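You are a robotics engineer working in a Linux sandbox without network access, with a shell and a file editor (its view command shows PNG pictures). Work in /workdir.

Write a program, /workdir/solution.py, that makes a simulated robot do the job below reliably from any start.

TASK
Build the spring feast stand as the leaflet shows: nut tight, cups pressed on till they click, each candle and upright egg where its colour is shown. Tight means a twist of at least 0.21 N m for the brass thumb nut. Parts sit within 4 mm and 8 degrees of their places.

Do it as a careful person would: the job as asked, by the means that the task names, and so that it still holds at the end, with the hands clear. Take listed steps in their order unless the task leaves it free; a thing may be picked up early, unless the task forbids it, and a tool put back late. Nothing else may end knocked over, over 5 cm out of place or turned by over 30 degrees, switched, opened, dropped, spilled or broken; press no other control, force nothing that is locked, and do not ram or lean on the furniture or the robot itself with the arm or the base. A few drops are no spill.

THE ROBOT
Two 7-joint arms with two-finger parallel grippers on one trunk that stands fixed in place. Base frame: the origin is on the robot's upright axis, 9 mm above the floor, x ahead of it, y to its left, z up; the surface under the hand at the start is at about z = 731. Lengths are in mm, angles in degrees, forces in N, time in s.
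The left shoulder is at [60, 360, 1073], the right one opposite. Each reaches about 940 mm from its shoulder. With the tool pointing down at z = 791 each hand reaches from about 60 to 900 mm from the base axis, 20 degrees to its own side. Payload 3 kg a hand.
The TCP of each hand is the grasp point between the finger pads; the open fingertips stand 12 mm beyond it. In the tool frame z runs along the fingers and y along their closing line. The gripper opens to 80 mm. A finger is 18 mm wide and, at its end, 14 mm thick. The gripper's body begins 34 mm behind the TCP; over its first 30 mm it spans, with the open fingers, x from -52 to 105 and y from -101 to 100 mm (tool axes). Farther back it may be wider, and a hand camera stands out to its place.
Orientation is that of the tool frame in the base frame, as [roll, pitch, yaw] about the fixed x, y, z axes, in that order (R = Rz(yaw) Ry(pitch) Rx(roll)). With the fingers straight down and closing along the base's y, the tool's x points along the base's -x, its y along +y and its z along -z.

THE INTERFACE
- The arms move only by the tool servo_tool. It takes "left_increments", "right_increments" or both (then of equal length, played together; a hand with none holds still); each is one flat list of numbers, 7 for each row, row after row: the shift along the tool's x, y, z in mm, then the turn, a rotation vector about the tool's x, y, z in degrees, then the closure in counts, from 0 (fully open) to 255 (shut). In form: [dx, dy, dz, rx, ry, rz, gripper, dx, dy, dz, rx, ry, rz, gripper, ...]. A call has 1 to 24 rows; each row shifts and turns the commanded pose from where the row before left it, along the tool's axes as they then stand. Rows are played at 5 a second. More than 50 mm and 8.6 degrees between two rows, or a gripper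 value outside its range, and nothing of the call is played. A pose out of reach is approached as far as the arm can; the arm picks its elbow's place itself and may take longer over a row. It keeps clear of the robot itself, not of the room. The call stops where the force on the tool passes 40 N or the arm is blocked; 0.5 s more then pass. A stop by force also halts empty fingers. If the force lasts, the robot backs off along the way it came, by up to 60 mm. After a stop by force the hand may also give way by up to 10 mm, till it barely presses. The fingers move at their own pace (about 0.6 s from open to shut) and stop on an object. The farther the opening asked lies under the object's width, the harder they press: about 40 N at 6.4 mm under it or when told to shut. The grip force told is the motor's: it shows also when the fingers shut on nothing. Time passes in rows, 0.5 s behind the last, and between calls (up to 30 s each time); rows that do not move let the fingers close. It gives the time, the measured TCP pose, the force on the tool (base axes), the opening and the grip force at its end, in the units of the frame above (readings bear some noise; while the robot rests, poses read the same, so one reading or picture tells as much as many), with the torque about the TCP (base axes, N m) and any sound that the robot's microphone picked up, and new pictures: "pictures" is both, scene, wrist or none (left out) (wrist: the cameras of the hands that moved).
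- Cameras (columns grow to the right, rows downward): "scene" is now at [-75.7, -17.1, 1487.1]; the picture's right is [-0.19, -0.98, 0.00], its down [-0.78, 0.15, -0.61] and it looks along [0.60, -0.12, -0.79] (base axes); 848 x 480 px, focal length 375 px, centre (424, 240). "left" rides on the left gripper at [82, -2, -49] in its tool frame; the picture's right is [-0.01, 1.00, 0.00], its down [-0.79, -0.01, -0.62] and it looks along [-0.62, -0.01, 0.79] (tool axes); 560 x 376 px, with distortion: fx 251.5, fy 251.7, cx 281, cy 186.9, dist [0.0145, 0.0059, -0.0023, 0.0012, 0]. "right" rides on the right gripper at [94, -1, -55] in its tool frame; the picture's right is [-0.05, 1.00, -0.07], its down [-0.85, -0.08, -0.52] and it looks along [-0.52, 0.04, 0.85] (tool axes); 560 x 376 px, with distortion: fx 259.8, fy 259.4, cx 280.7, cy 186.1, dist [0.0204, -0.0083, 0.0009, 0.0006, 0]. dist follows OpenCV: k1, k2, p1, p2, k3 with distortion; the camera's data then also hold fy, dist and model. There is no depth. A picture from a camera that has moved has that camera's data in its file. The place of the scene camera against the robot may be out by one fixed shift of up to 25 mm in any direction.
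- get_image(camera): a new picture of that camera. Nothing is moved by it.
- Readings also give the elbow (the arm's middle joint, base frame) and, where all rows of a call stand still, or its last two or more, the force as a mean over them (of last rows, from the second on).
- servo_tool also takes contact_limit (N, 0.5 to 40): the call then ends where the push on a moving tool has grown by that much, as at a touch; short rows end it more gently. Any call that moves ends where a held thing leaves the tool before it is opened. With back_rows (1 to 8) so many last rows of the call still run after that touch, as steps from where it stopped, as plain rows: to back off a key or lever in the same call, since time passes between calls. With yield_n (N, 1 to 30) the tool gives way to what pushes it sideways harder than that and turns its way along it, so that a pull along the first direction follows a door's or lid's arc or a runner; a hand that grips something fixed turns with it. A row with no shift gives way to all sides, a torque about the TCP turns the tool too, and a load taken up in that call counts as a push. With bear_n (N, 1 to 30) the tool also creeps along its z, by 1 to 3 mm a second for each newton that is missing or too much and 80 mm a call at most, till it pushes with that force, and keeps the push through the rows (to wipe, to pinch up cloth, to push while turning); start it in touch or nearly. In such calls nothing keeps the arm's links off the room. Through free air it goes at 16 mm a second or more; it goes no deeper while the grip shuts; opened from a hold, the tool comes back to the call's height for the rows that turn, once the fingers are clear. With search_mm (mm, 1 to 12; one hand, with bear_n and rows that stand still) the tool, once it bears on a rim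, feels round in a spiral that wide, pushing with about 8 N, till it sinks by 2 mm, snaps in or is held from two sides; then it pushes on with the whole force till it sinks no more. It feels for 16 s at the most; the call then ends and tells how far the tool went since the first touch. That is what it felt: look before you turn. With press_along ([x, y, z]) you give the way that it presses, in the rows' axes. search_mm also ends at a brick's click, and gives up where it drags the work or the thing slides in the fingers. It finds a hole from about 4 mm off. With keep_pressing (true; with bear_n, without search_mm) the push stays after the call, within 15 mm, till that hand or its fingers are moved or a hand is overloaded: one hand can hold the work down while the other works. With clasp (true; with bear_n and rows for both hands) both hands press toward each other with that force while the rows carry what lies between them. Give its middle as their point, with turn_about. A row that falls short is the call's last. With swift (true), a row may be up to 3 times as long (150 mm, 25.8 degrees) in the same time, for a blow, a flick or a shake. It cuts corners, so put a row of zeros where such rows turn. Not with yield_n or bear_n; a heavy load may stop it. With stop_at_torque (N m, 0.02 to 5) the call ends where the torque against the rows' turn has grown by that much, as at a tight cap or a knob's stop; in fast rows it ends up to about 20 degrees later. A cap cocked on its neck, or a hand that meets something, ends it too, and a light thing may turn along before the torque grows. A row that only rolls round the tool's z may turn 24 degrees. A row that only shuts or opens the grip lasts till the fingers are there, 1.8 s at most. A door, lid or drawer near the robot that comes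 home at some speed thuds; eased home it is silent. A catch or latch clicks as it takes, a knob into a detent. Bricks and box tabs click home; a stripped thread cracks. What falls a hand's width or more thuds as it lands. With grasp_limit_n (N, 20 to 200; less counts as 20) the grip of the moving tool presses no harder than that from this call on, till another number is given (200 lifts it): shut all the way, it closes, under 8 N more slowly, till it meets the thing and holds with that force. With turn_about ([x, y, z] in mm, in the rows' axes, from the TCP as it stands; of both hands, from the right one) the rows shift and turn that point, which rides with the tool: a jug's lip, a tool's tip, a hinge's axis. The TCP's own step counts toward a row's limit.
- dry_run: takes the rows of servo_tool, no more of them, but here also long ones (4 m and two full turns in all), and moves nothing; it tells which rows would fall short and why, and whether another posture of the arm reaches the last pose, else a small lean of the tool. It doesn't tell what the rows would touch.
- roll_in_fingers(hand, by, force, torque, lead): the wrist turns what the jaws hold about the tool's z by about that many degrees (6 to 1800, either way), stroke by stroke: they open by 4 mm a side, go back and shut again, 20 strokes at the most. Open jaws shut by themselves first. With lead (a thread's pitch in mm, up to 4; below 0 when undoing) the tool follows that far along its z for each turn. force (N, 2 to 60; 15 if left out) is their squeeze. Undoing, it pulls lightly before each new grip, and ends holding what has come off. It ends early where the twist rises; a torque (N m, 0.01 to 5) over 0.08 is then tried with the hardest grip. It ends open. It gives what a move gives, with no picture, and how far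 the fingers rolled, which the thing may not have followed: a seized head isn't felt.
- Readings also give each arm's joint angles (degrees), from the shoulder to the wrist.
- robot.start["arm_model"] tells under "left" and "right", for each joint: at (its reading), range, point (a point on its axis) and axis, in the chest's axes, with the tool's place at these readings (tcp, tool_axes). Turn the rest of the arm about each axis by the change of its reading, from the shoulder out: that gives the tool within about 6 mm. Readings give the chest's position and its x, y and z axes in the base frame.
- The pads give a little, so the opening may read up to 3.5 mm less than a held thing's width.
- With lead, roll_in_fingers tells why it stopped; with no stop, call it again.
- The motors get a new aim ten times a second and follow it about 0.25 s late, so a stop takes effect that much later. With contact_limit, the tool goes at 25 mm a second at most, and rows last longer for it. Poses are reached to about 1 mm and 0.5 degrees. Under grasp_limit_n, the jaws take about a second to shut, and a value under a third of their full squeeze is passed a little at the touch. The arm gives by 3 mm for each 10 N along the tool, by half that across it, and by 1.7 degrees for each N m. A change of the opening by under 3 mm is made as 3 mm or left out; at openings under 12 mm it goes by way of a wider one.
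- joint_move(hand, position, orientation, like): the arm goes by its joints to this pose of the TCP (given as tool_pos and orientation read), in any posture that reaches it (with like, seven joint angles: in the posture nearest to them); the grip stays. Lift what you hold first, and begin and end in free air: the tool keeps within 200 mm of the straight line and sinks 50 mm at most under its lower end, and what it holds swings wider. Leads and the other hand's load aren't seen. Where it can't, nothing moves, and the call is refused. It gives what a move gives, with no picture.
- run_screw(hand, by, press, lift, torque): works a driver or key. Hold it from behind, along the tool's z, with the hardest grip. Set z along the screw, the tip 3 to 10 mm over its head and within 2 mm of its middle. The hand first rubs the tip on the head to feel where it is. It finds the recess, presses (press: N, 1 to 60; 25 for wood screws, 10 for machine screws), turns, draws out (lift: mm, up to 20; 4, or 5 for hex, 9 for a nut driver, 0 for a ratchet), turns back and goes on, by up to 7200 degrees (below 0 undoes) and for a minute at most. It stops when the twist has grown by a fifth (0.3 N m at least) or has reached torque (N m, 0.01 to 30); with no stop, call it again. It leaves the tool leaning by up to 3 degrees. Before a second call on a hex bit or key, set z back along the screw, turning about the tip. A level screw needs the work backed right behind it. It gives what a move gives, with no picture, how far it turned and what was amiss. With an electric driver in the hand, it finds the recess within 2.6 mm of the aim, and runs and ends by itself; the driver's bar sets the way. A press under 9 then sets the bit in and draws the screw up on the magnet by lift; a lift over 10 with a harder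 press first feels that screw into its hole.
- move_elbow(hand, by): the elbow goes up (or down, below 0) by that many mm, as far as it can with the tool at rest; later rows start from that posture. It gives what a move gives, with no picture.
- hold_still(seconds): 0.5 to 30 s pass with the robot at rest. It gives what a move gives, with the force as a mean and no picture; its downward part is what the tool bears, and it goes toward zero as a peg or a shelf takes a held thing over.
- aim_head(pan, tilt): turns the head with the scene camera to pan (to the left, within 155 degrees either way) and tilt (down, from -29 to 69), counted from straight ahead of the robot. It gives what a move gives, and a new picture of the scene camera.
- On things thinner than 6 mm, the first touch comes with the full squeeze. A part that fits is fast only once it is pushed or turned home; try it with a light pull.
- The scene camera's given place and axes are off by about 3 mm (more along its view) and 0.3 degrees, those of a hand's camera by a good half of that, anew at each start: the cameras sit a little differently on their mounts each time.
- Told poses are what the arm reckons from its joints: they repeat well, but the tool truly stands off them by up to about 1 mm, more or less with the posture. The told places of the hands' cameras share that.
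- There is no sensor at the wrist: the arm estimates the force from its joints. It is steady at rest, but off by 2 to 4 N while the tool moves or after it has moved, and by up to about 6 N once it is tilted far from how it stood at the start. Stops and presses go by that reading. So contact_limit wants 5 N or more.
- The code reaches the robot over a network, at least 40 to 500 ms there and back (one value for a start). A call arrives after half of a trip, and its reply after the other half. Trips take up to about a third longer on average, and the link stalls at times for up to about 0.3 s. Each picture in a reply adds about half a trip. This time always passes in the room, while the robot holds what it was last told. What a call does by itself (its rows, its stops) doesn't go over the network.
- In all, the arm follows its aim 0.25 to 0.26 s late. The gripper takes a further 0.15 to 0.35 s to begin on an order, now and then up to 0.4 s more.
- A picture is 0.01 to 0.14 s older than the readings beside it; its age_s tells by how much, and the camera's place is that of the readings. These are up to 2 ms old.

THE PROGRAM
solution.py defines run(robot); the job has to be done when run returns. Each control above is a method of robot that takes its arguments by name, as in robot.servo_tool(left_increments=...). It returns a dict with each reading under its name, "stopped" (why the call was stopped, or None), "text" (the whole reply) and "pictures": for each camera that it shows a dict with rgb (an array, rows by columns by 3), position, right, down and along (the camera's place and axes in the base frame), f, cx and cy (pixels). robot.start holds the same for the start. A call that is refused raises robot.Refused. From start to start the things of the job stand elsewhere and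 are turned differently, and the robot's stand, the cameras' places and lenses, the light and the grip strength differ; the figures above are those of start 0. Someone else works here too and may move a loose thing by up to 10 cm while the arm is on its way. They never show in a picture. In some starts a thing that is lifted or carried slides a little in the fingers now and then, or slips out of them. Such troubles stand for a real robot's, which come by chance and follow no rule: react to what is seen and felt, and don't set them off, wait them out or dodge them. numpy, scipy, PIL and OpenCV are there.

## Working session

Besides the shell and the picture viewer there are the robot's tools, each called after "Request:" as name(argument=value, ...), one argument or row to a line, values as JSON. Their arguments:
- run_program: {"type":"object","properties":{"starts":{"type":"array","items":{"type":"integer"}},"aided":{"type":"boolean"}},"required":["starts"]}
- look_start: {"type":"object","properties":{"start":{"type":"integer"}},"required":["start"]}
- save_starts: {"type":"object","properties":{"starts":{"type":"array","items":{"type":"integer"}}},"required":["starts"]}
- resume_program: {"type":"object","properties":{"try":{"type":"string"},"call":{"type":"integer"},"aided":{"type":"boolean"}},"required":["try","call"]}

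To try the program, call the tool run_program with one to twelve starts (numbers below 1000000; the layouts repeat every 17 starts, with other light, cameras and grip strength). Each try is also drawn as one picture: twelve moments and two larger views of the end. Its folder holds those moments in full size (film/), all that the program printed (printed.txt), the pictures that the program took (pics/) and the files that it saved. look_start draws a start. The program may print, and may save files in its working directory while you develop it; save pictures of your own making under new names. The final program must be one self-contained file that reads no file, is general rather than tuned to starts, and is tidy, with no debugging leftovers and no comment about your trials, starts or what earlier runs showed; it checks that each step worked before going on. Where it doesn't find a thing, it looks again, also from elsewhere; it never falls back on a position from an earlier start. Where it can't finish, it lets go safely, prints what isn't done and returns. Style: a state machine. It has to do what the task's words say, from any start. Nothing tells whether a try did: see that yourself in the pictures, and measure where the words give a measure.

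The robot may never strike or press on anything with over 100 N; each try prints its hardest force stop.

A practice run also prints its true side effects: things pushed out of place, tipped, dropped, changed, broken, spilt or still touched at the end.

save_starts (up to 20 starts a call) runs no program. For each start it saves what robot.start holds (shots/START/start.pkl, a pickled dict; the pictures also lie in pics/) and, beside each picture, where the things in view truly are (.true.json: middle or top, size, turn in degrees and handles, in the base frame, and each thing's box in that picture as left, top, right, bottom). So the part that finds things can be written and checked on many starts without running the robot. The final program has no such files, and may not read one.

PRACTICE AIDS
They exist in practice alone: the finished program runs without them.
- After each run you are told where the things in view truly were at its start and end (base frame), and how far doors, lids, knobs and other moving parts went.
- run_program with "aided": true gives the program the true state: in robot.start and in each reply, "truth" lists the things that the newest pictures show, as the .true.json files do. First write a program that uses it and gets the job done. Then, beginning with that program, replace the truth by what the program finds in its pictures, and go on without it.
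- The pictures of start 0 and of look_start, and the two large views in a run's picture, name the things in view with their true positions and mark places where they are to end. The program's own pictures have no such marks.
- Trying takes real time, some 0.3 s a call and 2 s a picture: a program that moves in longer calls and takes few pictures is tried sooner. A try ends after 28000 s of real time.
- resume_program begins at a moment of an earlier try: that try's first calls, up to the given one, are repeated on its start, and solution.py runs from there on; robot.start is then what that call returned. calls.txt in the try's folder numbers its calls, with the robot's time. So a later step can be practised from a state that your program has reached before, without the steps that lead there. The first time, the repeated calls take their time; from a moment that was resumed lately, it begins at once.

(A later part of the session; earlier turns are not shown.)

```bash
cd /workdir && ls runs/043_start126 runs/043_start126/film | head -50 && cat /tmp/g1.py && cat /tmp/g3.py && cat dev/hook.py && cat mk
```

```text
runs/043_start126:
calls.txt
film
film.png
pics
printed.txt
solution.py

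runs/043_start126/film:
00_0s.png
01_80s.png
02_121s.png
03_204s.png
04_326s.png
05_512s.png
06_708s.png
07_974s.png
08_1200s.png
09_1478s.png
10_1729s.png
11_2043s.png
import sys; sys.path.insert(0,'/workdir/dev')
from lib import *
import re,collections
R=collections.defaultdict(list); SZ=collections.defaultdict(list)
for d in sorted(glob.glob('runs/03[258]_*')+glob.glob('runs/044_*')):
    L=open(d+'/log.txt').read()
    if 'is built' not in L: continue
    s=float(re.search(r'scale ([\d.]+)',L)[1]); F=[f for f in unp(d+'/fits.pkl') if f[5].get('truth')]
    if not F: continue
    seen={}
    for f in F[-9:]:
        for x in f[5]['truth']: seen[(x['name'],tuple(np.round(np.array(x['centre'])/25)))]=x
    T=list(seen.values()); st=[x for x in T if 'stand' in x['name']]; hub=[x for x in T if 'hub' in x['name']]
    if not(st and hub): continue
    S=level(vec(*hub[0]['centre']),st[0]['yaw']); S.p[:2]=st[0]['centre'][:2]
    for x in T:
        k=x['name'].split()[-1]
        if k in('arm','cup','candle','egg'):
            p=S.local(vec(*x['centre'])); a=wrap(heading(p)-45*(k=='egg'),90); r=norm(p[:2])
            R[k].append((r/s,np.radians(a)*r,p[2]/s-HUB_HEIGHT/2,x['tilt']))
        if 'size' in x: SZ[k].append(np.array(x['size'])/s)
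print(T[0])
for k,v in R.items(): v=np.array(v); print(k,len(v),'r,lat,z,tilt mean',v.mean(0),'sd',v.std(0),collections.Counter(v[:,3].tolist()).most_common(5))
for k,v in SZ.items(): print(k,np.mean(v,0))
for k in('arm','cup','candle'):
    V=shape_of(k,'red' if k=='candle' else None).vertices; print(k,V.min(0),V.max(0))
import re,glob,numpy as np
R=[]
for d in sorted(glob.glob('/workdir/runs/04[014]_*')+glob.glob('/workdir/runs/038_*')):
    L=open(d+'/log.txt').read()
    for m in re.finditer(r'^INSERT \w+ candle #\d+.*\n((?:  .*\n)*)RELEASE.*\n((?:  .*\n)*)VERIFY.*\n((?:  .*\n)*)',L,re.M):
        P=lambda t:[[float(v) for v in (x[0]+' '+x[1]).split()] for x in re.findall(r'\(([-\d. ]+)\) F\(([-\d. ]+)\)',t)]
        a,b=P(m[1]),P(m[2]); s=re.findall(r'sight .* (True|False) .* tilt ([\d.]+) ',m[3])
        if len(a)>=3 and s: z0=a[-2][2]-26; R.append((a[-1][2]-z0,a[-1][5]-a[-2][5],b[-2][2]-z0,len(b)-2,s[-1][0]=='False'))
R=np.array(R); np.set_printoptions(precision=1,suppress=True); print(len(R)); print(np.percentile(R,(0,10,50,90,100),axis=0)); print(R[R[:,4]>0])


# ================= dev instrumentation
import pickle, time, traceback, builtins
np.set_printoptions(precision=1,suppress=True,linewidth=200)
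_LOG=open('log.txt','w'); _N=[0]; _T0=time.time(); _TR={}; _PICS=[]
def log(*a): builtins.print(*a,file=_LOG,flush=True)
def print(*a): log('!!',*a); str(a[0]).startswith(('Not d','The feast')) and builtins.print(str(a[0])[:40])
def P_(p): return '(%.1f %.1f %.1f)'%tuple(p)
class _Robot:
    def __init__(s,r): s.r=r; s.start=r.start; s.Refused=r.Refused
    def __getattr__(s,name):
        def f(**k):
            _N[0]+=1; r=getattr(s.r,name)(**k); h=k.get('hand') or k.get('camera') or ('left' if 'left_increments' in k else 'right')
            if name=='get_image':
                log('   #%d pic'%_N[0]); r['pictures'][h]['n']=_N[0]; _TR['now']=r.get('truth') or []
            elif name!='dry_run':
                ex={a[:25]:str(b)[:50] for a,b in r.items() if 'allow' not in a and not a.startswith(('left_','right_','chest','head','stopped in','stops so')) and a not in('text','pictures','truth','time_s') and b is not None}
                log('   #%d'%_N[0],h[0],name[:5],len(k.get(h+'_increments',()))//7,*[f'{a[:6]}={b}' for a,b in k.items() if 'incre' not in a and a not in('hand','turn_about','position','orientation','like','keep_pressing')],P_(r[h+'_tool_pos']),'F(%.0f %.0f %.0f)'%tuple(r[h+'_wrist_force']),'M',r[h+'_moment'][2],'w',r[h+'_gripper_width'],'j3 %.0f j7 %.0f'%(r[h+'_joint angles'][2],r[h+'_joint angles'][6]),ex or '')
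            return r
        return f
_vi=View.__init__
def _vinit(s,picture,*a,**k): _vi(s,picture,*a,**k); s.n=picture.get('n')
View.__init__=_vinit
View.__getstate__=lambda s:{**{k:v for k,v in s.__dict__.items() if k not in('raw','rgb','hsv','covered','darkness')},'maps':{}}
Shape.__getstate__=lambda s:{k:v for k,v in s.__dict__.items() if k not in('cloud',)}
Solid.__getstate__=lambda s:{k:v for k,v in s.__dict__.items() if k not in('hull','planes')}
Hand.__getstate__=Builder.__getstate__=lambda s:{k:({a:b for a,b in v.items() if a not in('pictures','rgb')} if k in('readings','lens') else v) for k,v in s.__dict__.items() if k!='robot'}
class _Pk(pickle.Pickler):
    def persistent_id(s,o): return o.__name__ if isinstance(o,type) and globals().get(o.__name__) is o and o.__module__==Pose.__module__ else None
class _Un(pickle.Unpickler):
    def persistent_load(s,n): return globals()[n]
_fs=fit_shape; _FITS=[]; _QUIET=[0]
def fit_shape(shape,pose,views,others=(),*a,**k):
    f=_fs(shape,pose,views,others,*a,**k)
    if not _QUIET[0]:
        F=k.get('frame') or Pose(); _FITS.append((shape,pose,[__import__('copy').copy(v) for v in views],[tuple(o) for o in others],a,k,f))
        for v in _FITS[-1][2]: v.in_front=list(v.in_front)
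        _slim()
        log('  fit%d r%.0f'%(len(_FITS)-1,shape.radius),[v.n for v in views],'d',P_((f.pose.p-pose.p)@F.R),'rot',P_(turn_vector(f.pose.R@pose.R.T)@F.R),'sup %.2f len %.0f'%(f.support,f.length))
    return f
def _quiet(cls,name):
    o=getattr(cls,name)
    def f(*a,**k):
        _QUIET[0]+=1
        try: return o(*a,**k)
        finally: _QUIET[0]-=1
    setattr(cls,name,f)
for _n in('__init__','detect','review'): _quiet(Scene,_n)
for _n in('measure_hold','sight'): _quiet(Builder,_n)
def _keep(t,views,others):
    _FITS.append((t.shape,t.pose,[__import__('copy').copy(v) for v in views],[tuple(o) for o in others],(),{},Fit(t.pose,t.quality,0))); _FITS[-1][5].update(kind=t.kind,colour=t.colour,truth=_TR.get('now'))
    for v in _FITS[-1][2]: v.in_front=list(v.in_front)[:1]
    _slim(); return len(_FITS)-1
def _slim():
    for v in _FITS[-1][2]: v.__dict__=v.__getstate__()
_mh=Builder.measure_hold; _sg=Builder.sight; _rf=refit; _Q=[]
def refit(*a,**k):
    t=_rf(*a,**k); _Q.append(t); del _Q[:-12]; return t
def _mh2(s):
    h=s.hand; T=h.pose; old=h.hold; p0=h.load.pose; ref=s.gripped; del _Q[:]; r=_mh(s); e0=_true(replace(h.load,pose=p0),T.R); h.load.pose=T@h.hold
    log('  hold',h.load,'ref',ref.n,'q',*['%.2f'%t.quality for t in _Q],'prior',e0,*(['SLID',P_(h.hold(h.load.shape.centre)-old(h.load.shape.centre)),'r%.1f'%turn_vector(h.hold.R@old.R.T)[1],'now',_true(h.load,T.R)] if r else [])); return r
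def _sg2(s,seat,views):
    t,ok=_sg(s,seat,views); I=seat.ideal(s.scene.stand); log('  sight',seat,'fit%d'%_keep(t,views,s.scene.things(seat.thing)),ok,'q%.2f off'%t.quality,P_(seat.pose(s.scene.stand).local(t.pose.p)),'ideal',P_(I.local(t.pose.p)),'tilt %.1f'%t.pose.tilt,_true(t)); _FITS[-1][5].update(place=seat.pose(s.scene.stand),released=seat.thing.pose); return t,ok
Builder.measure_hold=_mh2; Builder.sight=_sg2
def _true(t,R=np.eye(3)):
    m=[x for x in _TR.get('now',()) if t.kind in x['name'].replace('candle arm','arm').replace('candle cup','cup').replace('walnut','') and (t.colour or '') in x['name']]
    if not m: return ''
    x=min(m,key=lambda x:norm(x['centre']-t.centre)); return 'err'+P_((t.centre-x['centre'])@R)+' tilt %.0f/%d dyaw %.0f'%(t.pose.tilt,x['tilt'],wrap(t.pose.yaw-x['yaw'],SYMMETRY.get(t.kind,1)))
def _wrap(name):
    o=getattr(Builder,name)
    def f(s):
        if name in('choose','align','recover','inspect','press','tighten','plan','hand_over'):
            with open(f'state{_N[0]:04d}_{name}.pkl','wb') as fh: _Pk(fh).dump(s)
        if globals().get('STOP') and STOP(s,name): return State.END
        log(name.upper(),s.seat or '','#%d t%.0f'%(_N[0],time.time()-_T0)); r=o(s)
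        if name in('plan',): t=s.thing; log('  =',t,P_(t.centre),'tilt %.1f q %.2f'%(t.pose.tilt,t.quality),_true(t),'| %s cost %.0f lean %.0f spin %.0f'%(s.errand and s.errand.name,s.option.cost,180-s.option.tool.tilt,spin_of(s.option.tool.R)) if s.option else '')
        if name=='read_leaflet': log('  stand',P_(s.scene.stand.pose.p),'yaw %.1f scale %.4f'%(s.scene.stand.pose.yaw,s.scene.scale),[x.colour for x in s.seats if x.colour],len(s.scene.loose))
        return r
    setattr(Builder,name,f)
for _s in State:
    if _s is not State.END: _wrap(_s.name.lower())
_ntw=Builder.feel_nut
def _nuttruth(s):
    s.hand.picture(); T=_TR['now']; n=[x for x in T if 'thumb' in x['name']]; t=[x for x in T if 'stand' in x['name']]
    return 'nut yaw %d z %s stand yaw %d at %s'%(wrap(n[0]['yaw']-t[0]['yaw']),n[0]['centre'][2],t[0]['yaw'],t[0]['centre']) if n and t else ''
def _ntw2(s,top):
    r=_ntw(s,top); log('  twist top %.2f over seat %.2f'%(r,r-s.seat.pose(s.scene.stand)(s.scene.scale*NUT_HEIGHT*Z)[2]),_nuttruth(s) if globals().get('NUTT') else ''); return r
Builder.feel_nut=_ntw2
_pl=Hand.play
def _pl2(s,poses,**k):
    j0=j=s.joints; low=abs(j[5]); hi=j[3]
    for p in poses:
        if j is not None: j=s.linkage.solve(j,p)
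        if j is not None: low=min(low,abs(j[5])); hi=max(hi,j[3])
    r=_pl(s,poses,**k)
    if not r['stopped'] and 'bear_n' not in k and (j is None or np.abs(j-s.joints).max()>12): log('  posture from',j0.round(),'pred',None if j is None else j.round(),'real',s.joints.round(),'min j6 %.0f max j4 %.0f rows %d'%(low,hi,len(poses)))
    return r
Hand.play=_pl2
def run(robot):
    R=_Robot(robot)
    try:
        if globals().get('RESUME'):
            import re,json,glob,os
            B=_Un(open(RESUME,'rb')).load(); B.robot=R; rd=dict(robot.start); d=os.path.dirname(RESUME); n,name=re.search(r'state(\d+)_(\w+)\.pkl',RESUME).groups(); _N[0]=int(n)
            for h in B.hands:
                f=sorted(glob.glob('/workdir/runs/*_'+d.split('_')[-1]+f'/pics/000_{h.name}.png'))[0]; h.lens=json.load(open(f[:-4]+'.json')); h.lens['rgb']=cv2.imread(f); h.robot=R; h.readings=rd
            B.hands[0].other,B.hands[1].other=B.hands[::-1]; B.__dict__.setdefault('slant',0.0); B.__dict__.setdefault('bumps',[]); B.__dict__.setdefault('tried',[]); [h.__dict__.setdefault('parked',()) for h in B.hands]; B.scene.__dict__.setdefault('jolted',False); globals().get('PREP') and PREP(B)
            B.run(State[name.upper()])
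        else:
            if robot.start.get('truth'):
                try: R.aim_head(pan=150,tilt=0)
                except robot.Refused as e: log('!! aim_head',e); _N[0]-=1
            Builder(R).run()
    except Exception: log(traceback.format_exc()); builtins.print(traceback.format_exc()[-500:])
    finally:
        with open('fits.pkl','wb') as fh: _Pk(fh).dump(_FITS)
#!/bin/bash
# ./mk final | ./mk [extra python line]
cd /workdir
if [ "$1" = final ]; then cat src/*.py > solution.py; else cat src/*.py dev/hook.py > solution.py; echo "$1" >> solution.py; fi
python3 -m py_compile solution.py
```

```bash
cd /workdir && sed -n 305,470p src/g_job.py
```

```text
        self.thing = min(costs, key=costs.get, default=candidates[0])
        return State.LOCATE

    def search(self):
        """Looks over the table from nearer by till the wanted part shows up, first where it may have been mistaken."""
        scene = self.scene
        spots = scene.table(vec(*itertools.product((-90, 110, 310), (-480, -240, 0, 240, 480), [20])))
        here = flat(self.hand.pose.p) + (scene.z + 20) * Z
        colours = {alike for colour in self.seat.shape.colours for alike in ALIKE.get(colour, ["brass"])}
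        open_seats = [str(seat) for seat in self.seats if not seat.thing]
        surplus = [thing for thing in scene.loose if thing in scene.named(thing)[open_seats.count(str(thing)):]]
        mistaken = [thing.centre for thing in surplus if colours & set(thing.shape.colours)]
        for spot in mistaken + sorted([here, *spots], key=lambda spot: norm(spot - here)):
            if not scene.leaflet.shape.contains(scene.leaflet.pose.local(spot)):
                self.use(self.hand_for(spot))
                views = self.observe(circle(100, 0, 8, spot), scene.things(scene.leaflet), distance=280)
                scene.review(views, self.seat)
                if scene.named(self.seat):
                    return State.CHOOSE
        self.troubles += 3
        raise Trouble("the part is nowhere to be seen")

    def locate(self):
        """Measures the part and its neighbours from close by."""
        scene, last_seen = self.scene, self.thing.centre
        self.use(self.hand_for(last_seen))
        views = self.observe(self.thing.pose(self.thing.shape.core[:12]), [self.thing])
        if norm(flat(last_seen - scene.stand.pose.p)) < TRAY_RADIUS:
            self.track_stand(views)
        scene.review(views, self.thing)
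        near = [thing for thing in scene.named(self.thing) if norm(thing.centre - last_seen) < 30]
        if not near:
            raise Trouble("the part is not where it was")
        self.thing = near[0]
        if self.thing.quality < 0.48 - 0.02 * self.troubles:
            scene.loose.remove(self.thing)
            raise Trouble("the part can't be made out")
        if self.on_rod(self.thing):
            self.thing.pose = Pose(self.thing.centre - self.thing.shape.centre)
        return State.PLAN

    def on_rod(self, thing):
        return thing.kind == "nut" and norm(flat(thing.centre - self.scene.stand.pose.p)) < 6

    def plan(self):
        """Finds a way to get the part to its seat: with one hand, through both, or else by making room first."""
        self.slant = self.thing.pose.tilt * (self.thing.kind == "egg")
        scene, thing, places = self.scene, self.thing, self.places()
        self.use(self.hand)
        hands = [hand for hand in (self.hand, self.hand.other)
                 if hand is self.hand or hand.side * (thing.centre - scene.stand.pose.p)[1] > -200]

        def seat_it(hand):
            return self.planner(thing, hand.other, hand=hand).transfer(thing, places, makeshift=self.slant > 45)

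        def pass_it(hand):
            return thing.pose.tilt > 30 and thing.kind != "egg" and self.planner(thing, hand.other, hand=hand).relay(
                thing, self.planner(thing, hand, hand=hand.other).seating_grasps(thing, places))

        def move_it(hand, part=thing, *gone):
            planner = self.planner(part, hand.other, *gone, hand=hand)
            return planner.transfer(part, planner.free_places(part, {0, part.rest}), makeshift=True)

        def push_it(hand):
            return thing in scene.loose and self.planner(thing, hand.other, hand=hand).push(thing)

        neighbours = sorted((t for t in scene.loose if 0 < norm(t.centre - thing.centre) < 140),
                            key=lambda t: norm(t.centre - thing.centre) - t.centre[2])
        ways = [(seat_it, thing, State.ALIGN), (pass_it, thing, State.HAND_OVER), (move_it, thing, State.SET_ASIDE)]
        ways += [(lambda hand, part=part: move_it(hand, thing, part) and move_it(hand, part), part, State.SET_ASIDE)
                 for part in neighbours[:3]]
        attempts = [(*way, hand) for way in [*ways, (push_it, thing, None)] for hand in hands]
        attempts.sort(key=lambda attempt: self.tried.count(attempt[2:]) // MOST_ALIKE)
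        for way, part, errand, hand in attempts:
            self.option = way(hand)
            if self.option:
                self.thing, self.errand = part, errand
                self.tried.append((errand, hand))
                self.use(hand)
                return State.PICK if errand else State.PUSH
        raise Trouble("there is no room to take the part")

    def reach(self):
        """Brings the hand just before the part, and makes sure that it is still there."""
        hand, thing = self.hand, self.thing
        hand.grip(self.option.width + self.option.spare)
        self.travel(self.option.rows)
        view, others = hand.look(), self.scene.things(thing)
        if view.sees(thing.pose(thing.shape.core), others).mean() > 0.3:
            now = refit(thing, [view], others, slack=(3, 3, 0.1, 1, 1, 3))
            shift = flat(now.centre - thing.centre) * (now.quality > 0.2)
            if norm(shift) > 4 or now.quality <= 0.2 and thing in self.scene.loose:
                raise Trouble("the part is not where it was")
            shift *= ramp(now.quality, 0.3, 0.5) * (0.4 + 0.6 * ramp(norm(shift), 1.5, 3))  # a small one is noise
            thing.pose, self.option.tool = thing.pose.shifted(shift), self.option.tool.shifted(shift)

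    def push(self):
        self.reach()
        hand, tool, stroke = self.hand, self.option.tool, self.option.stroke
        self.close_in(tool)
        left = self.creep(tool.shifted(stroke), TOUCH)
        self.thing.pose, self.tried = self.thing.pose.shifted(stroke - left * unit(stroke)), []
        behind = hand.aim.shifted(-4 * unit(stroke))
        hand.move(behind, behind @ Pose(-50 * Z), pace=0.15)
        return State.CHOOSE

    def pick(self):
        self.reach()
        self.take(self.thing, self.option.tool, self.option.width)
        if self.thing is self.seat.thing:
            self.unseat()
        self.scene.loose.remove(self.thing)
        if self.on_rod(self.thing):
            high = self.thing.pose.p[2] > self.seat.pose(self.scene.stand).p[2] + 5
            if not high or self.creep(self.hand.aim.shifted(8 * Z), TOUCH) > 1:  # it has taken the thread already
                return State.TIGHTEN
        self.hand.move(self.hand.aim.shifted(50 * Z), pace=0.15)
        return self.errand

    def unseat(self):
        self.scene.built.remove(self.seat.thing)
        self.scene.loose.append(self.seat.thing)
        self.seat.thing, self.seat.passed, self.scene.jolted = None, False, True

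    def hand_over(self):
        """Passes a part that lay on its side to the other hand, which takes it from its top."""
        giver, taker, thing = self.hand, self.hand.other, self.hand.load
        self.use(giver)
        giving, taking = self.planner(taker), self.planner(giver, hand=taker)
        first = Grasp(0.0, giver.hold.inverse, giver.held_width)
        grasp = giving.second_grasp(first, taking.seating_grasps(thing, self.places()))
        self.travel(grasp and giving.meeting(taking, grasp))
        self.measure_hold()
        self.hand, views = taker, []
        taker.grip(grasp.width + NARROW_SPARE)
        before = thing.pose @ grasp.tool @ Pose(-(grasp.hover + 30) * Z)
        self.travel(self.planner().route(before, [thing.pose @ grasp.tool]))
        for aside in (45, -45, 0):
            rows = self.planner().line(before @ Pose(aside * Y))
            if rows:
                self.travel(rows)
                views.append(taker.look())
        seen = refit(thing, views, [(fingers_shape(round(giver.width)), giver.pose)], slack=(2, 2, 2, 4, 4, 4))
        if seen.quality < 0.25:
            raise Trouble("the part is not in the hand as expected")
        thing.pose, giver.hold, tool = seen.pose, giver.pose.inverse @ seen.pose, seen.pose @ grasp.tool
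        self.travel(self.planner().line(tool @ Pose(-(grasp.hover + 10) * Z)))
        self.take(thing, tool, grasp.width)
        self.errand = State.ALIGN
        self.let_go(giver, 100)
        self.gripped = taker.look(at_load=True)
        return State.ALIGN

    def plan_put(self, places, hover):
        grasp = Grasp(0.0, self.hand.hold.inverse, self.hand.held_width, hover)
        self.option = self.planner().best_option(places, grasp, (NARROW_SPARE,))
        if not self.option:
            raise Trouble("there is no room to put the part down")

    def set_aside(self):
        hand, thing = self.hand, self.hand.load
        self.use(hand)
        self.measure_hold()
        self.plan_put(self.planner().free_places(thing, range(len(RESTS[thing.kind]))), 30)
        self.travel(self.option.rows)
        self.rest_force = hand.force
```

View /workdir/runs/043_start126/film.png

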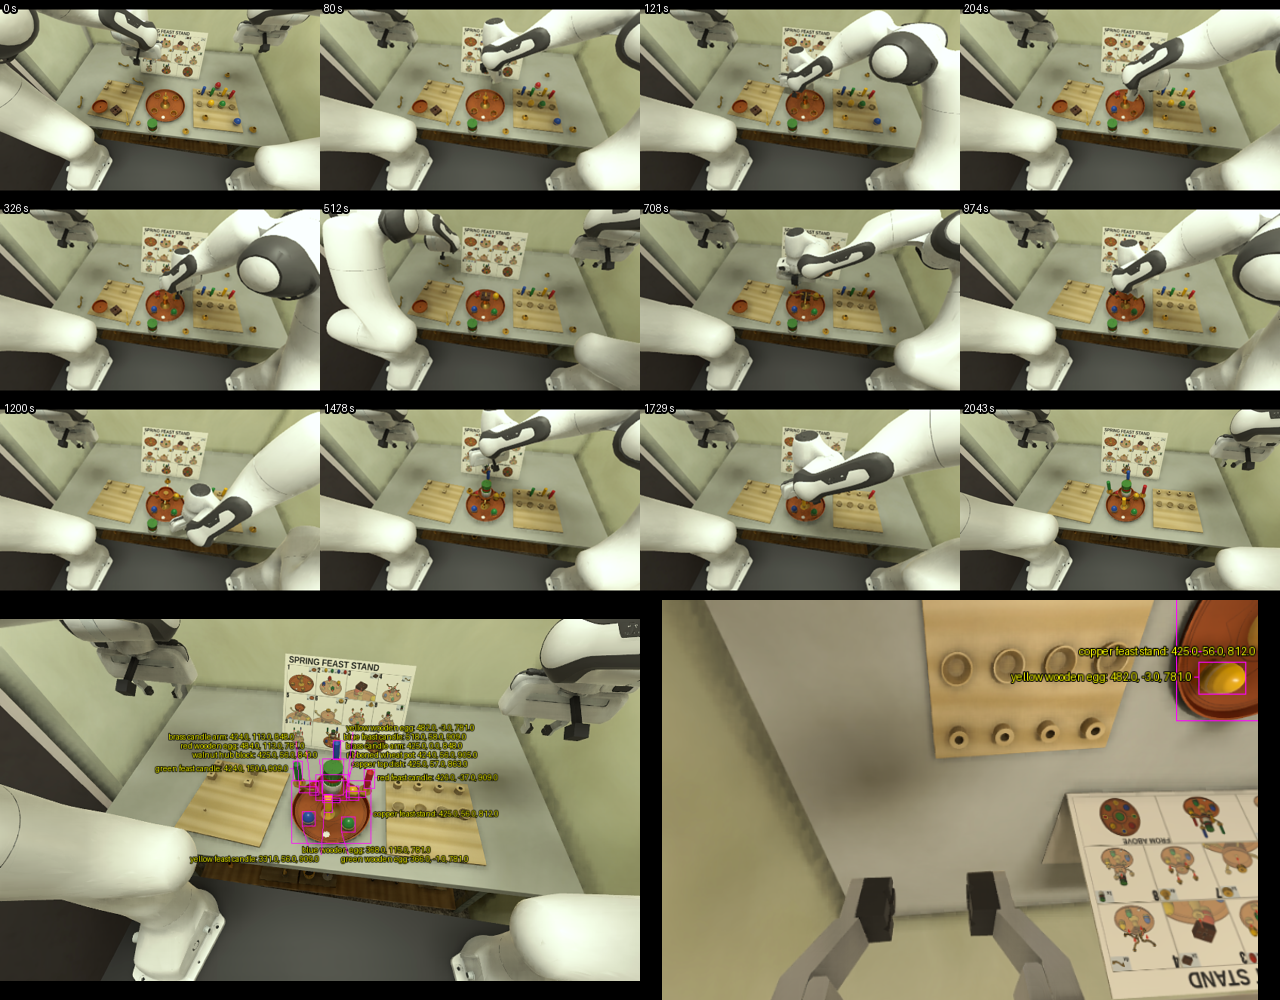

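```bash
cd /workdir && python3 /tmp/g1.py; python3 /tmp/g3.py; cat dev/lib.py; cat src/d_robot.py
```

```text
{'name': 'copper feast stand', 'centre': [541.0, -142.0, 800.0], 'size': [238.0, 238.0, 122.0], 'yaw': -82.0, 'tilt': 0, 'foot_top_z': [739.0, 861.0]}
arm 108 r,lat,z,tilt mean [58.25 -0.09 -1.86  1.85] sd [0.52 0.81 0.45 0.38] [(2.0, 90), (1.0, 17), (3.0, 1)]
candle 108 r,lat,z,tilt mean [96.53 -0.11 61.96  1.89] sd [0.76 1.26 0.59 0.55] [(2.0, 89), (1.0, 17), (3.0, 1), (6.0, 1)]
egg 107 r,lat,z,tilt mean [ 84.86  -0.03 -71.     1.32] sd [0.53 0.79 0.34 5.62] [(0.0, 66), (1.0, 26), (3.0, 7), (2.0, 4), (4.0, 2)]
cup 13 r,lat,z,tilt mean [95.18  0.06 24.21  1.77] sd [0.56 1.15 0.47 0.42] [(2.0, 10), (1.0, 3)]
stand [253.59 253.59 129.76]
block [51.34 51.34 19.75]
dish [96.13 96.13 27.69]
pot [55.12 55.12 86.78]
arm [89.32 17.89 36.55]
candle [19.75 19.75 84.03]
egg [39.46 39.46 51.34]
cup [37.6 37.6 29.7]
board [276.59 295.56  29.96]
arm [ -4.05  -8.74 -18.  ] [84.94  8.74 18.3 ]
cup [-18.59 -18.59   0.  ] [18.59 18.59 29.9 ]
candle [-9.84 -9.84  0.  ] [ 9.84  9.84 84.  ]
123
[[-4.3 -2.  -4.3  0.   0. ]
 [-2.2  0.  -3.3  0.   0. ]
 [-1.   1.  -1.7  0.   0. ]
 [ 0.7  3.   0.7  0.   0. ]
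 [ 1.6  4.   1.6  0.   1. ]]
[[-1.1  3.  -1.   0.   1. ]
 [-1.   2.  -1.2  0.   1. ]
 [-0.9  0.  -2.   0.   1. ]]
"""exec all of src/ into this namespace + offline helpers"""
import glob, json, pickle, sys, time, os
for _f in sorted(glob.glob('/workdir/src/*.py')): exec(compile(open(_f).read(),_f,'exec'))
np.set_printoptions(precision=2,suppress=True,linewidth=200)
def picture(f):
    d=json.load(open(f[:-4]+'.json')); d['rgb']=cv2.imread(f)[...,::-1].copy(); return d
def loadview(f,gain=Tone()):
    d=picture(f); return View(d,camera_pose(d),gain)
def overlay(view,things,others=(),size=300,full=False):
    """crop around things with expected edges drawn (green found / red not); flipped upright"""
    uv=np.vstack([view.project(p(s.vertices)) for s,p in things]).clip(0,view.size)
    c=(uv.min(0)+uv.max(0))/2; h=max((uv.max(0)-uv.min(0)).max()*0.65,15)
    W=H=size
    if full: c=view.size/2; h=c[0]; H=int(size*view.size[1]/view.size[0])
    k=size/(2*h); M=np.array([[-k,0,W/2+k*c[0]],[0,-k,H/2+k*c[1]]])
    im=cv2.warpAffine(np.clip(view.raw*np.float32(view.tone.gain),0,255).astype(np.uint8)[...,::-1],M,(W,H),flags=cv2.INTER_CUBIC)
    for s,p in things:
        P,n,col=expected_edges(view,s,p,[o for o in others if tuple(o)[1] is not p])
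        if not len(P): continue
        u=view.project(P); off,cl=find_edges(view,u,n,col,2)
        for q,o,c_ in zip(u@M[:,:2].T+M[:,2],off,cl):
            x,y=int(round(q[0])),int(round(q[1]))
            if 0<=x<W and 0<=y<H: im[y:y+1+(k>3),x:x+1+(k>3)]=(0,255,0) if abs(o)<1 and c_>0.3 else (255,0,255)
    return im
def sheet(ims,cols,f='v/a.png'):
    h=max(i.shape[0] for i in ims); w=max(i.shape[1] for i in ims)
    M=np.zeros((-(-len(ims)//cols)*h,cols*w,3),np.uint8)
    for k,i in enumerate(ims): M[k//cols*h:k//cols*h+i.shape[0],k%cols*w:k%cols*w+i.shape[1]]=i
    cv2.imwrite(f,M)
def label(im,t):
    cv2.putText(im,t,(3,12),0,0.42,(0,0,0),3); cv2.putText(im,t,(3,12),0,0.42,(255,255,255),1); return im
def survey(n):
    """hands, [(hand,view)], truth for a stored survey"""
    f=sorted(glob.glob(f'/workdir/runs/*_start{n}/survey.pkl'))
    if f: st,pics,truth=pickle.load(open(f[-1],'rb'))
    else:
        st=pickle.load(open(f'/workdir/shots/{n}/start.pkl','rb')); truth=pickle.load(open(f'/workdir/runs/004_start{n}/truth.pkl','rb'))
        pics=[(h,picture(g)) for h in('left','right') for g in sorted(glob.glob(f'/workdir/runs/004_start{n}/pics/*{h}.png'))[1:]]
    H={h:Hand(h,None,st) for h in('left','right')}
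    for h in H.values(): h.calibrate([p for k,p in pics if k==h.name]); h.tone=measure_tone([h.view(p) for k,p in pics if k==h.name])
    return H,[H[k].view(p) for k,p in pics],truth
class _Un(pickle.Unpickler):
    def persistent_load(s,n): return globals()[n]
def unp(f): return _Un(open(f,'rb')).load()
def revive(v,run):
    v.raw=cv2.imread(picfile(run,v.n))[...,::-1].copy(); return v
def picfile(run,n):
    import re
    ns=[int(x) for x in re.findall(r'#(\d+) pic',open(f'/workdir/runs/{run}/log.txt').read())]
    fs=sorted((f for f in glob.glob(f'/workdir/runs/{run}/pics/*.png') if '/000_' not in f),key=lambda f:int(os.path.basename(f).split('_')[0]))
    return fs[ns.index(n)-len(ns)]
def fits(run):
    F=unp(f'/workdir/runs/{run}/fits.pkl')
    for f in F:
        for v in f[2]:
            if v.n: revive(v,run)
    return F
def runview(run,n,B):
    f=picfile(run,n); p=picture(f); h=[h for h in B.hands if h.name in f][0]
    tool=camera_pose(p)@h.told_mount.inverse; v=View(p,tool@h.mount,h.tone); v.n=n; return v
def state(run,n):
    run=run.replace('s','_start') if '_' not in run else run
    fs=[f for f in sorted(glob.glob(f'/workdir/runs/{run}/state*.pkl')) if int(os.path.basename(f)[5:9])>=n]
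    B=unp(fs[0]); B.file=fs[0]; rd=B.hands[0].readings
    for h in B.hands:
        f=sorted(glob.glob('/workdir/runs/*_'+run.split('_')[-1]+f'/pics/000_{h.name}.png'))[0]; h.lens=picture(f); h.readings=rd
    B.hands[0].other,B.hands[1].other=B.hands[::-1]
    B.__dict__.setdefault('slant',0.0); B.__dict__.setdefault('bumps',[]); B.__dict__.setdefault('tried',[]); [h.__dict__.setdefault('parked',()) for h in B.hands]; B.scene.__dict__.setdefault('jolted',False); return B
def topmap(scene,c,half=250,size=500,extra=()):
    im=np.full((size,size,3),255,np.uint8); k=size/2/half
    P=np.vstack([scene.fittings]+[p(s.cloud) for s,p in scene.things()]); P=P[np.argsort(P[:,2])]
    col=cv2.applyColorMap(np.uint8(np.clip((P[:,2]-scene.z)*2,0,255))[:,None],cv2.COLORMAP_JET)[:,0]
    for Q,C in [(P,col)]+[(e,np.zeros((len(e),3),int)) for e in extra]:
        for p,q in zip(Q,C): cv2.circle(im,(int(size/2-(p[1]-c[1])*k),int(size/2-(p[0]-c[0])*k)),1,[int(x) for x in q],-1)
    return im
def handview(run,n,B,width=None):
    """view with the fingers masked"""
    import re
    run=run.replace('s','_start') if '_' not in run else run
    f=picfile(run,n); p=picture(f); h=[h for h in B.hands if h.name in f][0]
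    if width is None:
        width=[float(w) for k,w in re.findall(r'#(\d+) %s \w+ .* w ([-\d.]+)'%h.name[0],open(f'/workdir/runs/{run}/log.txt').read()) if int(k)<n][-1]
    tool=camera_pose(p)@h.told_mount.inverse; v=View(p,tool@h.mount,h.tone,[(fingers_shape(round(width)),tool)]); v.n=n; return v
# ---------------------------------------------------------------- the robot

ROW_SHIFT, ROW_TURN, CALL_ROWS = 45.0, 8.0, 24
FULL_OPENING, PAD_MIDDLE, FINGERTIP = 80.0, 2.7, 12.0
JOINT_MARGINS = vec(6, 6, 6, 2.5, 6, 6, 5)
EASY_POSTURE = [0.0, -20.0, 0.0, 140.0, 0.0, 60.0, 0.0]


class Trouble(Exception):
    """A step did not go as planned."""


def between(a, b, shift, degrees):
    """Evenly spaced poses after a, up to b, in steps no longer than these."""
    rotation = turn_vector(a.R.T @ b.R)
    n = math.ceil(max(norm(b.p - a.p) / shift, norm(rotation) / degrees, 1e-6))
    return [Pose(a.p + (b.p - a.p) * k / n, a.R @ turn(rotation, k / n)) for k in range(1, n + 1)]


def through(poses, shift, degrees):
    """The same along straight lines from pose to pose."""
    return [pose for a, b in zip(poses, poses[1:]) for pose in between(a, b, shift + 1e-6, degrees + 1e-6)]


class Linkage:
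    """An arm's joints, to foresee how it will stand along a path."""

    def __init__(self, model, chest):
        self.at, self.limits = vec(*model["at"]), vec(*model["range"])
        self.points, self.axes = chest(model["point"]), unit(vec(*model["axis"])) @ chest.R.T
        self.tool = chest @ Pose(model["tcp"], np.transpose(model["tool_axes"]))

    def forward(self, joints):
        """The tool's pose, and a point and an axis for each joint."""
        moved, points, axes = Pose(), [], []
        for point, axis, by in zip(self.points, self.axes, joints - self.at):
            points.append(moved(point))
            axes.append(moved.R @ axis)
            moved = moved @ Pose().turned(turn(axis, by), point)
        return moved @ self.tool, np.array(points), np.array(axes)

    def solve(self, joints, goal):
        """The joints nearest to these that reach a nearby goal, or None."""
        low = np.minimum(self.limits[:, 0] + JOINT_MARGINS, joints - 0.2)
        high = np.maximum(self.limits[:, 1] - JOINT_MARGINS, joints + 0.2)
        for _ in range(12):
            tool, points, axes = self.forward(joints)
            error = np.r_[(goal.p - tool.p) / 300, cv2.Rodrigues(goal.R @ tool.R.T)[0][:, 0]]
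            if norm(error) < 0.003:
                return joints if np.all((joints > low) & (joints < high)) else None
            jacobian = np.hstack([np.cross(axes, tool.p - points) / 300, axes]).T
            step = jacobian.T @ np.linalg.solve(jacobian @ jacobian.T + 0.002 * np.eye(6), error)
            joints = joints + np.degrees(step)
        return None

    def forearm(self, joints):
        """The middles of balls that cover the elbow, the forearm and the wrist."""
        tool, points, axes = self.forward(joints)
        bulges = [points[k] + side * 60 * axes[k] for k in (3, 5) for side in (-1, 1)]
        return np.vstack([np.linspace(points[3], points[4], 5), *bulges, tool(-230 * Z)])


class Hand:
    """One arm with its gripper and camera. Both hands share the dict of latest readings."""

    def __init__(self, name, robot, readings):
        self.name, self.robot, self.readings = name, robot, readings
        self.side, self.other = 1 if name == "left" else -1, None
        chest = Pose(readings["chest position"], np.transpose(readings["chest axes"]))
        self.linkage = Linkage(readings["arm_model"][name], chest)
        self.lens = readings["pictures"][name]
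        self.told_mount = self.mount = self.pose.inverse @ camera_pose(self.lens)
        self.tone, self.opening, self.aim, self.heard = Tone(), FULL_OPENING, self.pose, ""
        self.load, self.hold, self.held_width = None, Pose(), 0.0  # what the fingers hold, its pose in them, its width
        self.parked = ()  # points along the forearm, as it stands while the other hand works

    def reading(self, name):
        return np.array(self.readings[f"{self.name}_{name}"], float)

    @property
    def pose(self):
        return Pose(self.reading("tool_pos"), Rotation.from_euler("xyz", self.reading("orientation"), True).as_matrix())

    @property
    def width(self):
        return float(self.reading("gripper_width"))

    @property
    def joints(self):
        return self.reading("joint angles")

    @property
    def force(self):
        return self.reading("wrist_force")

    def call(self, control, **arguments):
        reply = getattr(self.robot, control)(**arguments)
        self.readings.update(reply)
        self.aim = self.pose
        self.heard += reply.get("heard") or ""
        if self.load:
            self.load.pose = self.pose @ self.hold
            if self.width < 0.5 * self.held_width:
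                thing, self.load = self.load, None
                raise Trouble(f"the {thing} slipped out of the fingers")
        return reply

    def play(self, poses, **options):
        """Takes the tool through these poses, one row each. Gives the last reply."""
        closure, rows = 255 * (1 - self.opening / FULL_OPENING), []
        doubt = 0.25 + 0.65 * ramp(norm(poses[-1].p - self.aim.p), 20, 250)
        for a, b in zip([self.aim, *poses], poses):
            rows.append([*a.local(b.p), *turn_vector(a.R.T @ b.R), closure])
        for first in range(0, len(rows), CALL_ROWS):
            increments = [float(value) for row in rows[first:first + CALL_ROWS] for value in row]
            reply = self.call("servo_tool", **{f"{self.name}_increments": increments}, **options)
            if reply["stopped"]:
                return reply
        scatter = poses[-1].p - self.pose.p
        if norm(scatter) < 2:  # the tool settles a little beside its aim, differently each time
            self.aim = Pose(poses[-1].p - doubt * scatter, self.pose.R)
        return reply

    def move(self, *path, pace=1.0, **options):
        """Goes in straight lines through the poses of the path."""
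        return self.play(through([self.aim, *path], ROW_SHIFT * pace, ROW_TURN * pace), **options)

    def rest(self, rows=1, **options):
        return self.play([self.aim] * rows, **options)

    def grip(self, opening, **options):
        self.opening = float(np.clip(opening, 0, FULL_OPENING))
        return self.rest(**options)

    def twist(self, degrees, rows=CALL_ROWS, **options):
        """Rolls the tool clockwise, after a short rest."""
        rolls = np.linspace(-0.1, 1, rows).clip(0) * degrees
        return self.play([self.aim @ level(ORIGIN, by) for by in rolls], **options)

    def roll_left(self, way):
        """How far the wrist can roll clockwise (1) or the other way (-1) in one stroke."""
        low, high = self.linkage.limits[6] + (25, -25)
        return min(self.joints[6] - low if way * self.side > 0 else high - self.joints[6], 200)

    def meets_twist(self, torque, pitch):
        """Whether what the fingers hold stands this clockwise twist. They end open."""
        with suppress(self.robot.Refused):
            for _ in range(2):  # the wrist's reading is rough, and may miss the rise
                reply = self.call("roll_in_fingers", hand=self.name, by=6, force=30, torque=torque, lead=pitch)
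                self.opening = self.width
                if "twist" in str(reply["stopped"]):
                    return True
        return False

    @property
    def crooked(self):
        """Whether the elbow has drifted far to one side."""
        return abs(self.joints[2]) > 40

    def straighten(self, position):
        """Goes by the joints to a position in free air, fingers down and elbow up."""
        self.call("joint_move", hand=self.name, position=position.tolist(), orientation=[180.0, 0.0, 180.0],
                  like=EASY_POSTURE)

    def view(self, picture, tool=None, at_load=False):
        """The picture as a view. The load hides what is behind it, unless it is the very thing to be looked at."""
        tool = tool or camera_pose(picture) @ self.told_mount.inverse
        load = [(self.load.shape, tool @ self.hold)] if self.load and not at_load else []
        return View(picture, tool @ self.mount, self.tone, [(fingers_shape(round(self.width)), tool), *load])

    def picture(self):
        return self.robot.get_image(camera=self.name)["pictures"][self.name]

    def look(self, at_load=False):
        return self.view(self.picture(), at_load=at_load)

    def calibrate(self, pictures):
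        """Finds the camera's colour cast, and its true place from the edges of the open black pads."""
        self.tone = measure_tone([View(picture, camera_pose(picture)) for picture in pictures])
        edges = [([8.75, side * 49.5, z], side * Y) for side in (-1, 1) for z in range(-3, 9)]
        edges += [([8.75, side * y, 10], Z) for side in (-1, 1) for y in np.arange(41.5, 48, 0.5)]
        points, outward = (np.array(column, float) for column in zip(*edges))
        mean = {**pictures[0], "rgb": np.mean([p["rgb"] for p in pictures], axis=0, dtype=np.float32)}
        for reach in (24, 12, 6, 3, 2):
            view = View(mean, self.mount)
            uv = view.project(points)
            along = unit(view.project(points + np.cross(X, outward)) - uv)
            normals = along[:, ::-1] * (-1, 1)
            offsets = np.arange(-reach - 3, reach + 3.1, 0.5)
            profile = sample(view.rgb, uv[:, None] + offsets[:, None] * normals[:, None]).mean(2)
            profile = profile ** GAMMA if reach < 5 else -1 / (profile + 10)
            rise = np.maximum(profile[:, 2:] - profile[:, :-2], 0)
            rise = np.maximum(rise - 0.7 * rise.max(1, keepdims=True), 0) + 1e-9
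            found = rise @ offsets[1:-1] / rise.sum(1)
            slope = np.column_stack([np.sum((view.project(points - axis) - uv) * normals, 1) for axis in (X, Y, Z)])
            shift = least_squares(lambda d: slope @ d - found, np.zeros(3), loss="soft_l1", f_scale=0.2).x
            self.mount = self.mount.shifted(shift)
```

```bash
cd /workdir && grep -n -i -E "candle|cup|CUP_|ARM_REACH|SOCKET_CIRCLE|DISC_TOP|hub" src/b_shapes.py src/f_plan.py src/e_scene.py; sed -n 1,60p src/a_geometry.py; ls runs | tr '\n' ' ' | tail -c 1500; ls runs/044_start126 | tail -22 | tr '\n' ' '
```

```text
src/b_shapes.py:136:HUB_HALF, HUB_HEIGHT, SOCKET_CIRCLE = 25.5, 20.0, 17.1
src/b_shapes.py:137:ARM_THICKNESS, ARM_TOP, TENON_LENGTH, ARM_REACH, DISC_TOP, PEG_TOP = 5.0, 9.0, 18.0, 76.2, 12.4, 18.3
src/b_shapes.py:140:CUP_HEIGHT, CUP_FLOOR, CUP_RADIUS = 29.9, 10.0, 9.8
src/b_shapes.py:142:CANDLE_HEIGHT, CANDLE_RADIUS = 84.0, 9.8
src/b_shapes.py:175:def hub_shape():
src/b_shapes.py:177:    holes += [rectangle(SOCKET_CIRCLE - 4.2, SOCKET_CIRCLE + 4.2, -2.9, 2.9, 0) @ R.T for R in QUARTERS]
src/b_shapes.py:178:    marks = [patch(hole + HUB_HEIGHT * Z, "dark") for hole in holes] + [patch(hole, "dark", -Z) for hole in holes]
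src/b_shapes.py:179:    return Shape([block(-HUB_HALF, HUB_HALF, -HUB_HALF, HUB_HALF, 0, HUB_HEIGHT, "walnut")], marks)
src/b_shapes.py:183:    """The origin is where the tenon leaves the hub; x runs out to the peg."""
src/b_shapes.py:189:    at = ARM_REACH * X
src/b_shapes.py:190:    head = [lathe([(4, 3.7), (8.7, 9.1), (8.7, DISC_TOP)], "brass", 24, at),
src/b_shapes.py:191:            lathe([(3.1, DISC_TOP), (3.1, PEG_TOP - 2), (1.8, PEG_TOP)], "brass", 12, at)]
src/b_shapes.py:209:def cup_shape():
src/b_shapes.py:210:    return Shape([lathe([(CUP_RADIUS, 0), (CUP_RADIUS, CUP_HEIGHT)], "brass"),
src/b_shapes.py:211:                  lathe([(CUP_RADIUS, 7.5), (18.55, 10), (18.55, 11.4)], "brass")],
src/b_shapes.py:212:                 [patch(circle(7.5, CUP_HEIGHT), "dark")])
src/b_shapes.py:221:def candle_shape(colour):
src/b_shapes.py:223:                  lathe([(5.9, 21.9), (CANDLE_RADIUS, 25.9), (CANDLE_RADIUS, 76.5), (1.5, CANDLE_HEIGHT)], colour, 24)])
src/b_shapes.py:226:BUILDERS = {"stand": stand_shape, "post": post_shape, "egg": egg_shape, "hub": hub_shape, "arm": arm_shape,
src/b_shapes.py:227:            "dish": dish_shape, "nut": nut_shape, "cup": cup_shape, "pot": pot_shape, "candle": candle_shape}
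src/f_plan.py:93:    "hub": [Pinch(Pose(13 * Z), 2 * HUB_HALF, (4, 7)),
src/f_plan.py:94:            *(Pinch(Pose(vec(0, -17, 10), turn(X, 90) @ turn(Z, flip)), HUB_HEIGHT, (4,), 10, True)
src/f_plan.py:96:            Pinch(Pose(7 * Z, turn(X, 180)), 2 * HUB_HALF, (4,), 10, True)],
src/f_plan.py:98:            *(Pinch(level(vec(ARM_REACH, 0, 10.7), spin), 17.4, (7.5,), 30, True) for spin in range(0, 360, 45)),
src/f_plan.py:101:              for at, width, backs in ((vec(ARM_REACH + 2, 0, 7.4), 21.8, (6, 8.5)), (vec(45, 0, -8), 9, (8, 10))))],
src/f_plan.py:105:    "cup": [Pinch(Pose(21 * Z), 2 * CUP_RADIUS, (4, 7)), Pinch(Pose(10.7 * Z, turn(X, 180)), 37.1, (4, 7), 5, True)],
src/f_plan.py:108:    "candle": [Pinch(Pose(64 * Z), 2 * CANDLE_RADIUS, (4, 7)), Pinch(Pose(35 * Z), 2 * CANDLE_RADIUS, (5, 8), 5, True)],
src/f_plan.py:110:SYMMETRY = {"hub": 90, "arm": 360}  # the other parts are round
src/f_plan.py:132:    slants = {by: by for by in (LEANS[:1] if kind in ("nut", "cup") else LEANS)}
src/e_scene.py:154:PARTS = [("hub", None, 1), ("arm", None, 4), ("dish", None, 1), ("nut", None, 1), ("cup", None, 4), ("pot", None, 1),
src/e_scene.py:155:         *((kind, colour, 1) for kind in ("egg", "candle") for colour in COLOURS)]
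src/e_scene.py:159:    "candle": [(ORIGIN, 0), (90 * Y, 360)],
src/e_scene.py:161:    "cup": [(ORIGIN, 0), (49 * Y, 360), (115 * Y, 360), (180 * Y, 0)],
src/e_scene.py:163:    "hub": [(ORIGIN, 90), (90 * Y, 180)],
src/e_scene.py:224:        R = turn(turn(Z, yaw)[:, 0], tilt) @ (thing.pose.R if thing.kind in ("arm", "hub") else np.eye(3))
src/e_scene.py:301:        standing = thing.kind != "arm" and thing.pose.tilt < (12 if thing.kind in ("egg", "candle") else 4)
"""Builds the spring feast stand that the leaflet shows.

Every part has a geometric model, which is fitted to pictures from the hand cameras.
Grasps and paths are planned against the fitted scene, and a state machine takes the
leaflet's steps in order, checking each by sight and touch. Units: mm, degrees, N.
"""
import itertools
import math
from contextlib import suppress
from dataclasses import dataclass, replace
from enum import Enum, auto
from functools import cached_property, lru_cache

import cv2
import numpy as np
from scipy.optimize import least_squares, minimize
from scipy.spatial import ConvexHull, cKDTree
from scipy.spatial.transform import Rotation

# ---------------------------------------------------------------- geometry

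X, Y, Z = np.eye(3)
ORIGIN = np.zeros(3)
norm = np.linalg.norm


def vec(*values):
    return np.array(values, float)


def unit(v):
    return v / np.maximum(norm(v, axis=-1, keepdims=True), 1e-12)


def turn(axis, degrees=1.0):
    """The rotation matrix of the rotation vector axis * degrees."""
    return cv2.Rodrigues(np.radians(np.asarray(axis, float) * degrees))[0]


def turn_vector(R):
    return Rotation.from_matrix(R).as_rotvec(degrees=True)


def angle(a, b):
    return math.degrees(math.acos(np.clip(unit(a) @ unit(b), -1, 1)))


def swing(a, b):
    """The shortest rotation vector that takes direction a to direction b."""
    return unit(np.cross(a, b) + 1e-9 * X) * angle(a, b)


def heading(v):
    return math.degrees(math.atan2(v[1], v[0]))


def wrap(degrees, period=360):
    return (degrees + period / 2) % period - period / 2


start13 016_start13 017_start20 017_start21 017_start23 017_start24 018_start23 018_start25 019_start23 020_start25 020_start26 020_start27 020_start28 020_start29 020_start31 022_start32 022_start33 022_start34 022_start35 022_start36 022_start43 023_start35 024_start35 025_start35 026_start43 027_start43 028_start22 028_start33 028_start34 028_start35 028_start36 028_start42 028_start45 028_start48 029_start36 030_start37 030_start38 030_start40 030_start41 030_start44 030_start52 030_start53 030_start56 031_start52 032_start46 032_start47 032_start49 032_start50 032_start51 032_start59 032_start60 032_start62 032_start65 032_start73 033_start47 034_start60 035_start54 035_start55 035_start57 035_start58 035_start61 035_start63 035_start69 035_start70 035_start77 035_start90 036_start33 036_start38 036_start46 036_start50 036_start51 036_start54 036_start56 036_start77 037_start31 037_start33 037_start50 037_start51 037_start67 037_start84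 038_start100 038_start85 038_start86 038_start87 038_start88 038_start89 038_start93 038_start96 038_start98 038_start99 039_start88 040_start101 040_start105 040_start107 040_start91 040_start92 040_start94 040_start95 040_start97 041_start102 041_start103 041_start104 041_start106 041_start110 041_start111 041_start113 041_start115 041_start116 041_start117 042_start103 043_start119 043_start120 043_start121 043_start122 043_start123 043_start124 043_start125 043_start126 043_start127 043_start128 044_start123 044_start126 044_start128 state0628_plan.pkl state0635_align.pkl state0646_choose.pkl state0651_plan.pkl state0658_align.pkl state0669_choose.pkl state0673_plan.pkl state0680_align.pkl state0691_choose.pkl state0696_plan.pkl state0703_align.pkl state0714_choose.pkl state0719_plan.pkl state0726_align.pkl state0737_choose.pkl state0737_inspect.pkl state0747_choose.pkl state0755_choose.pkl state0761_choose.pkl state0768_choose.pkl state0774_choose.pkl state0774_inspect.pkl 
```

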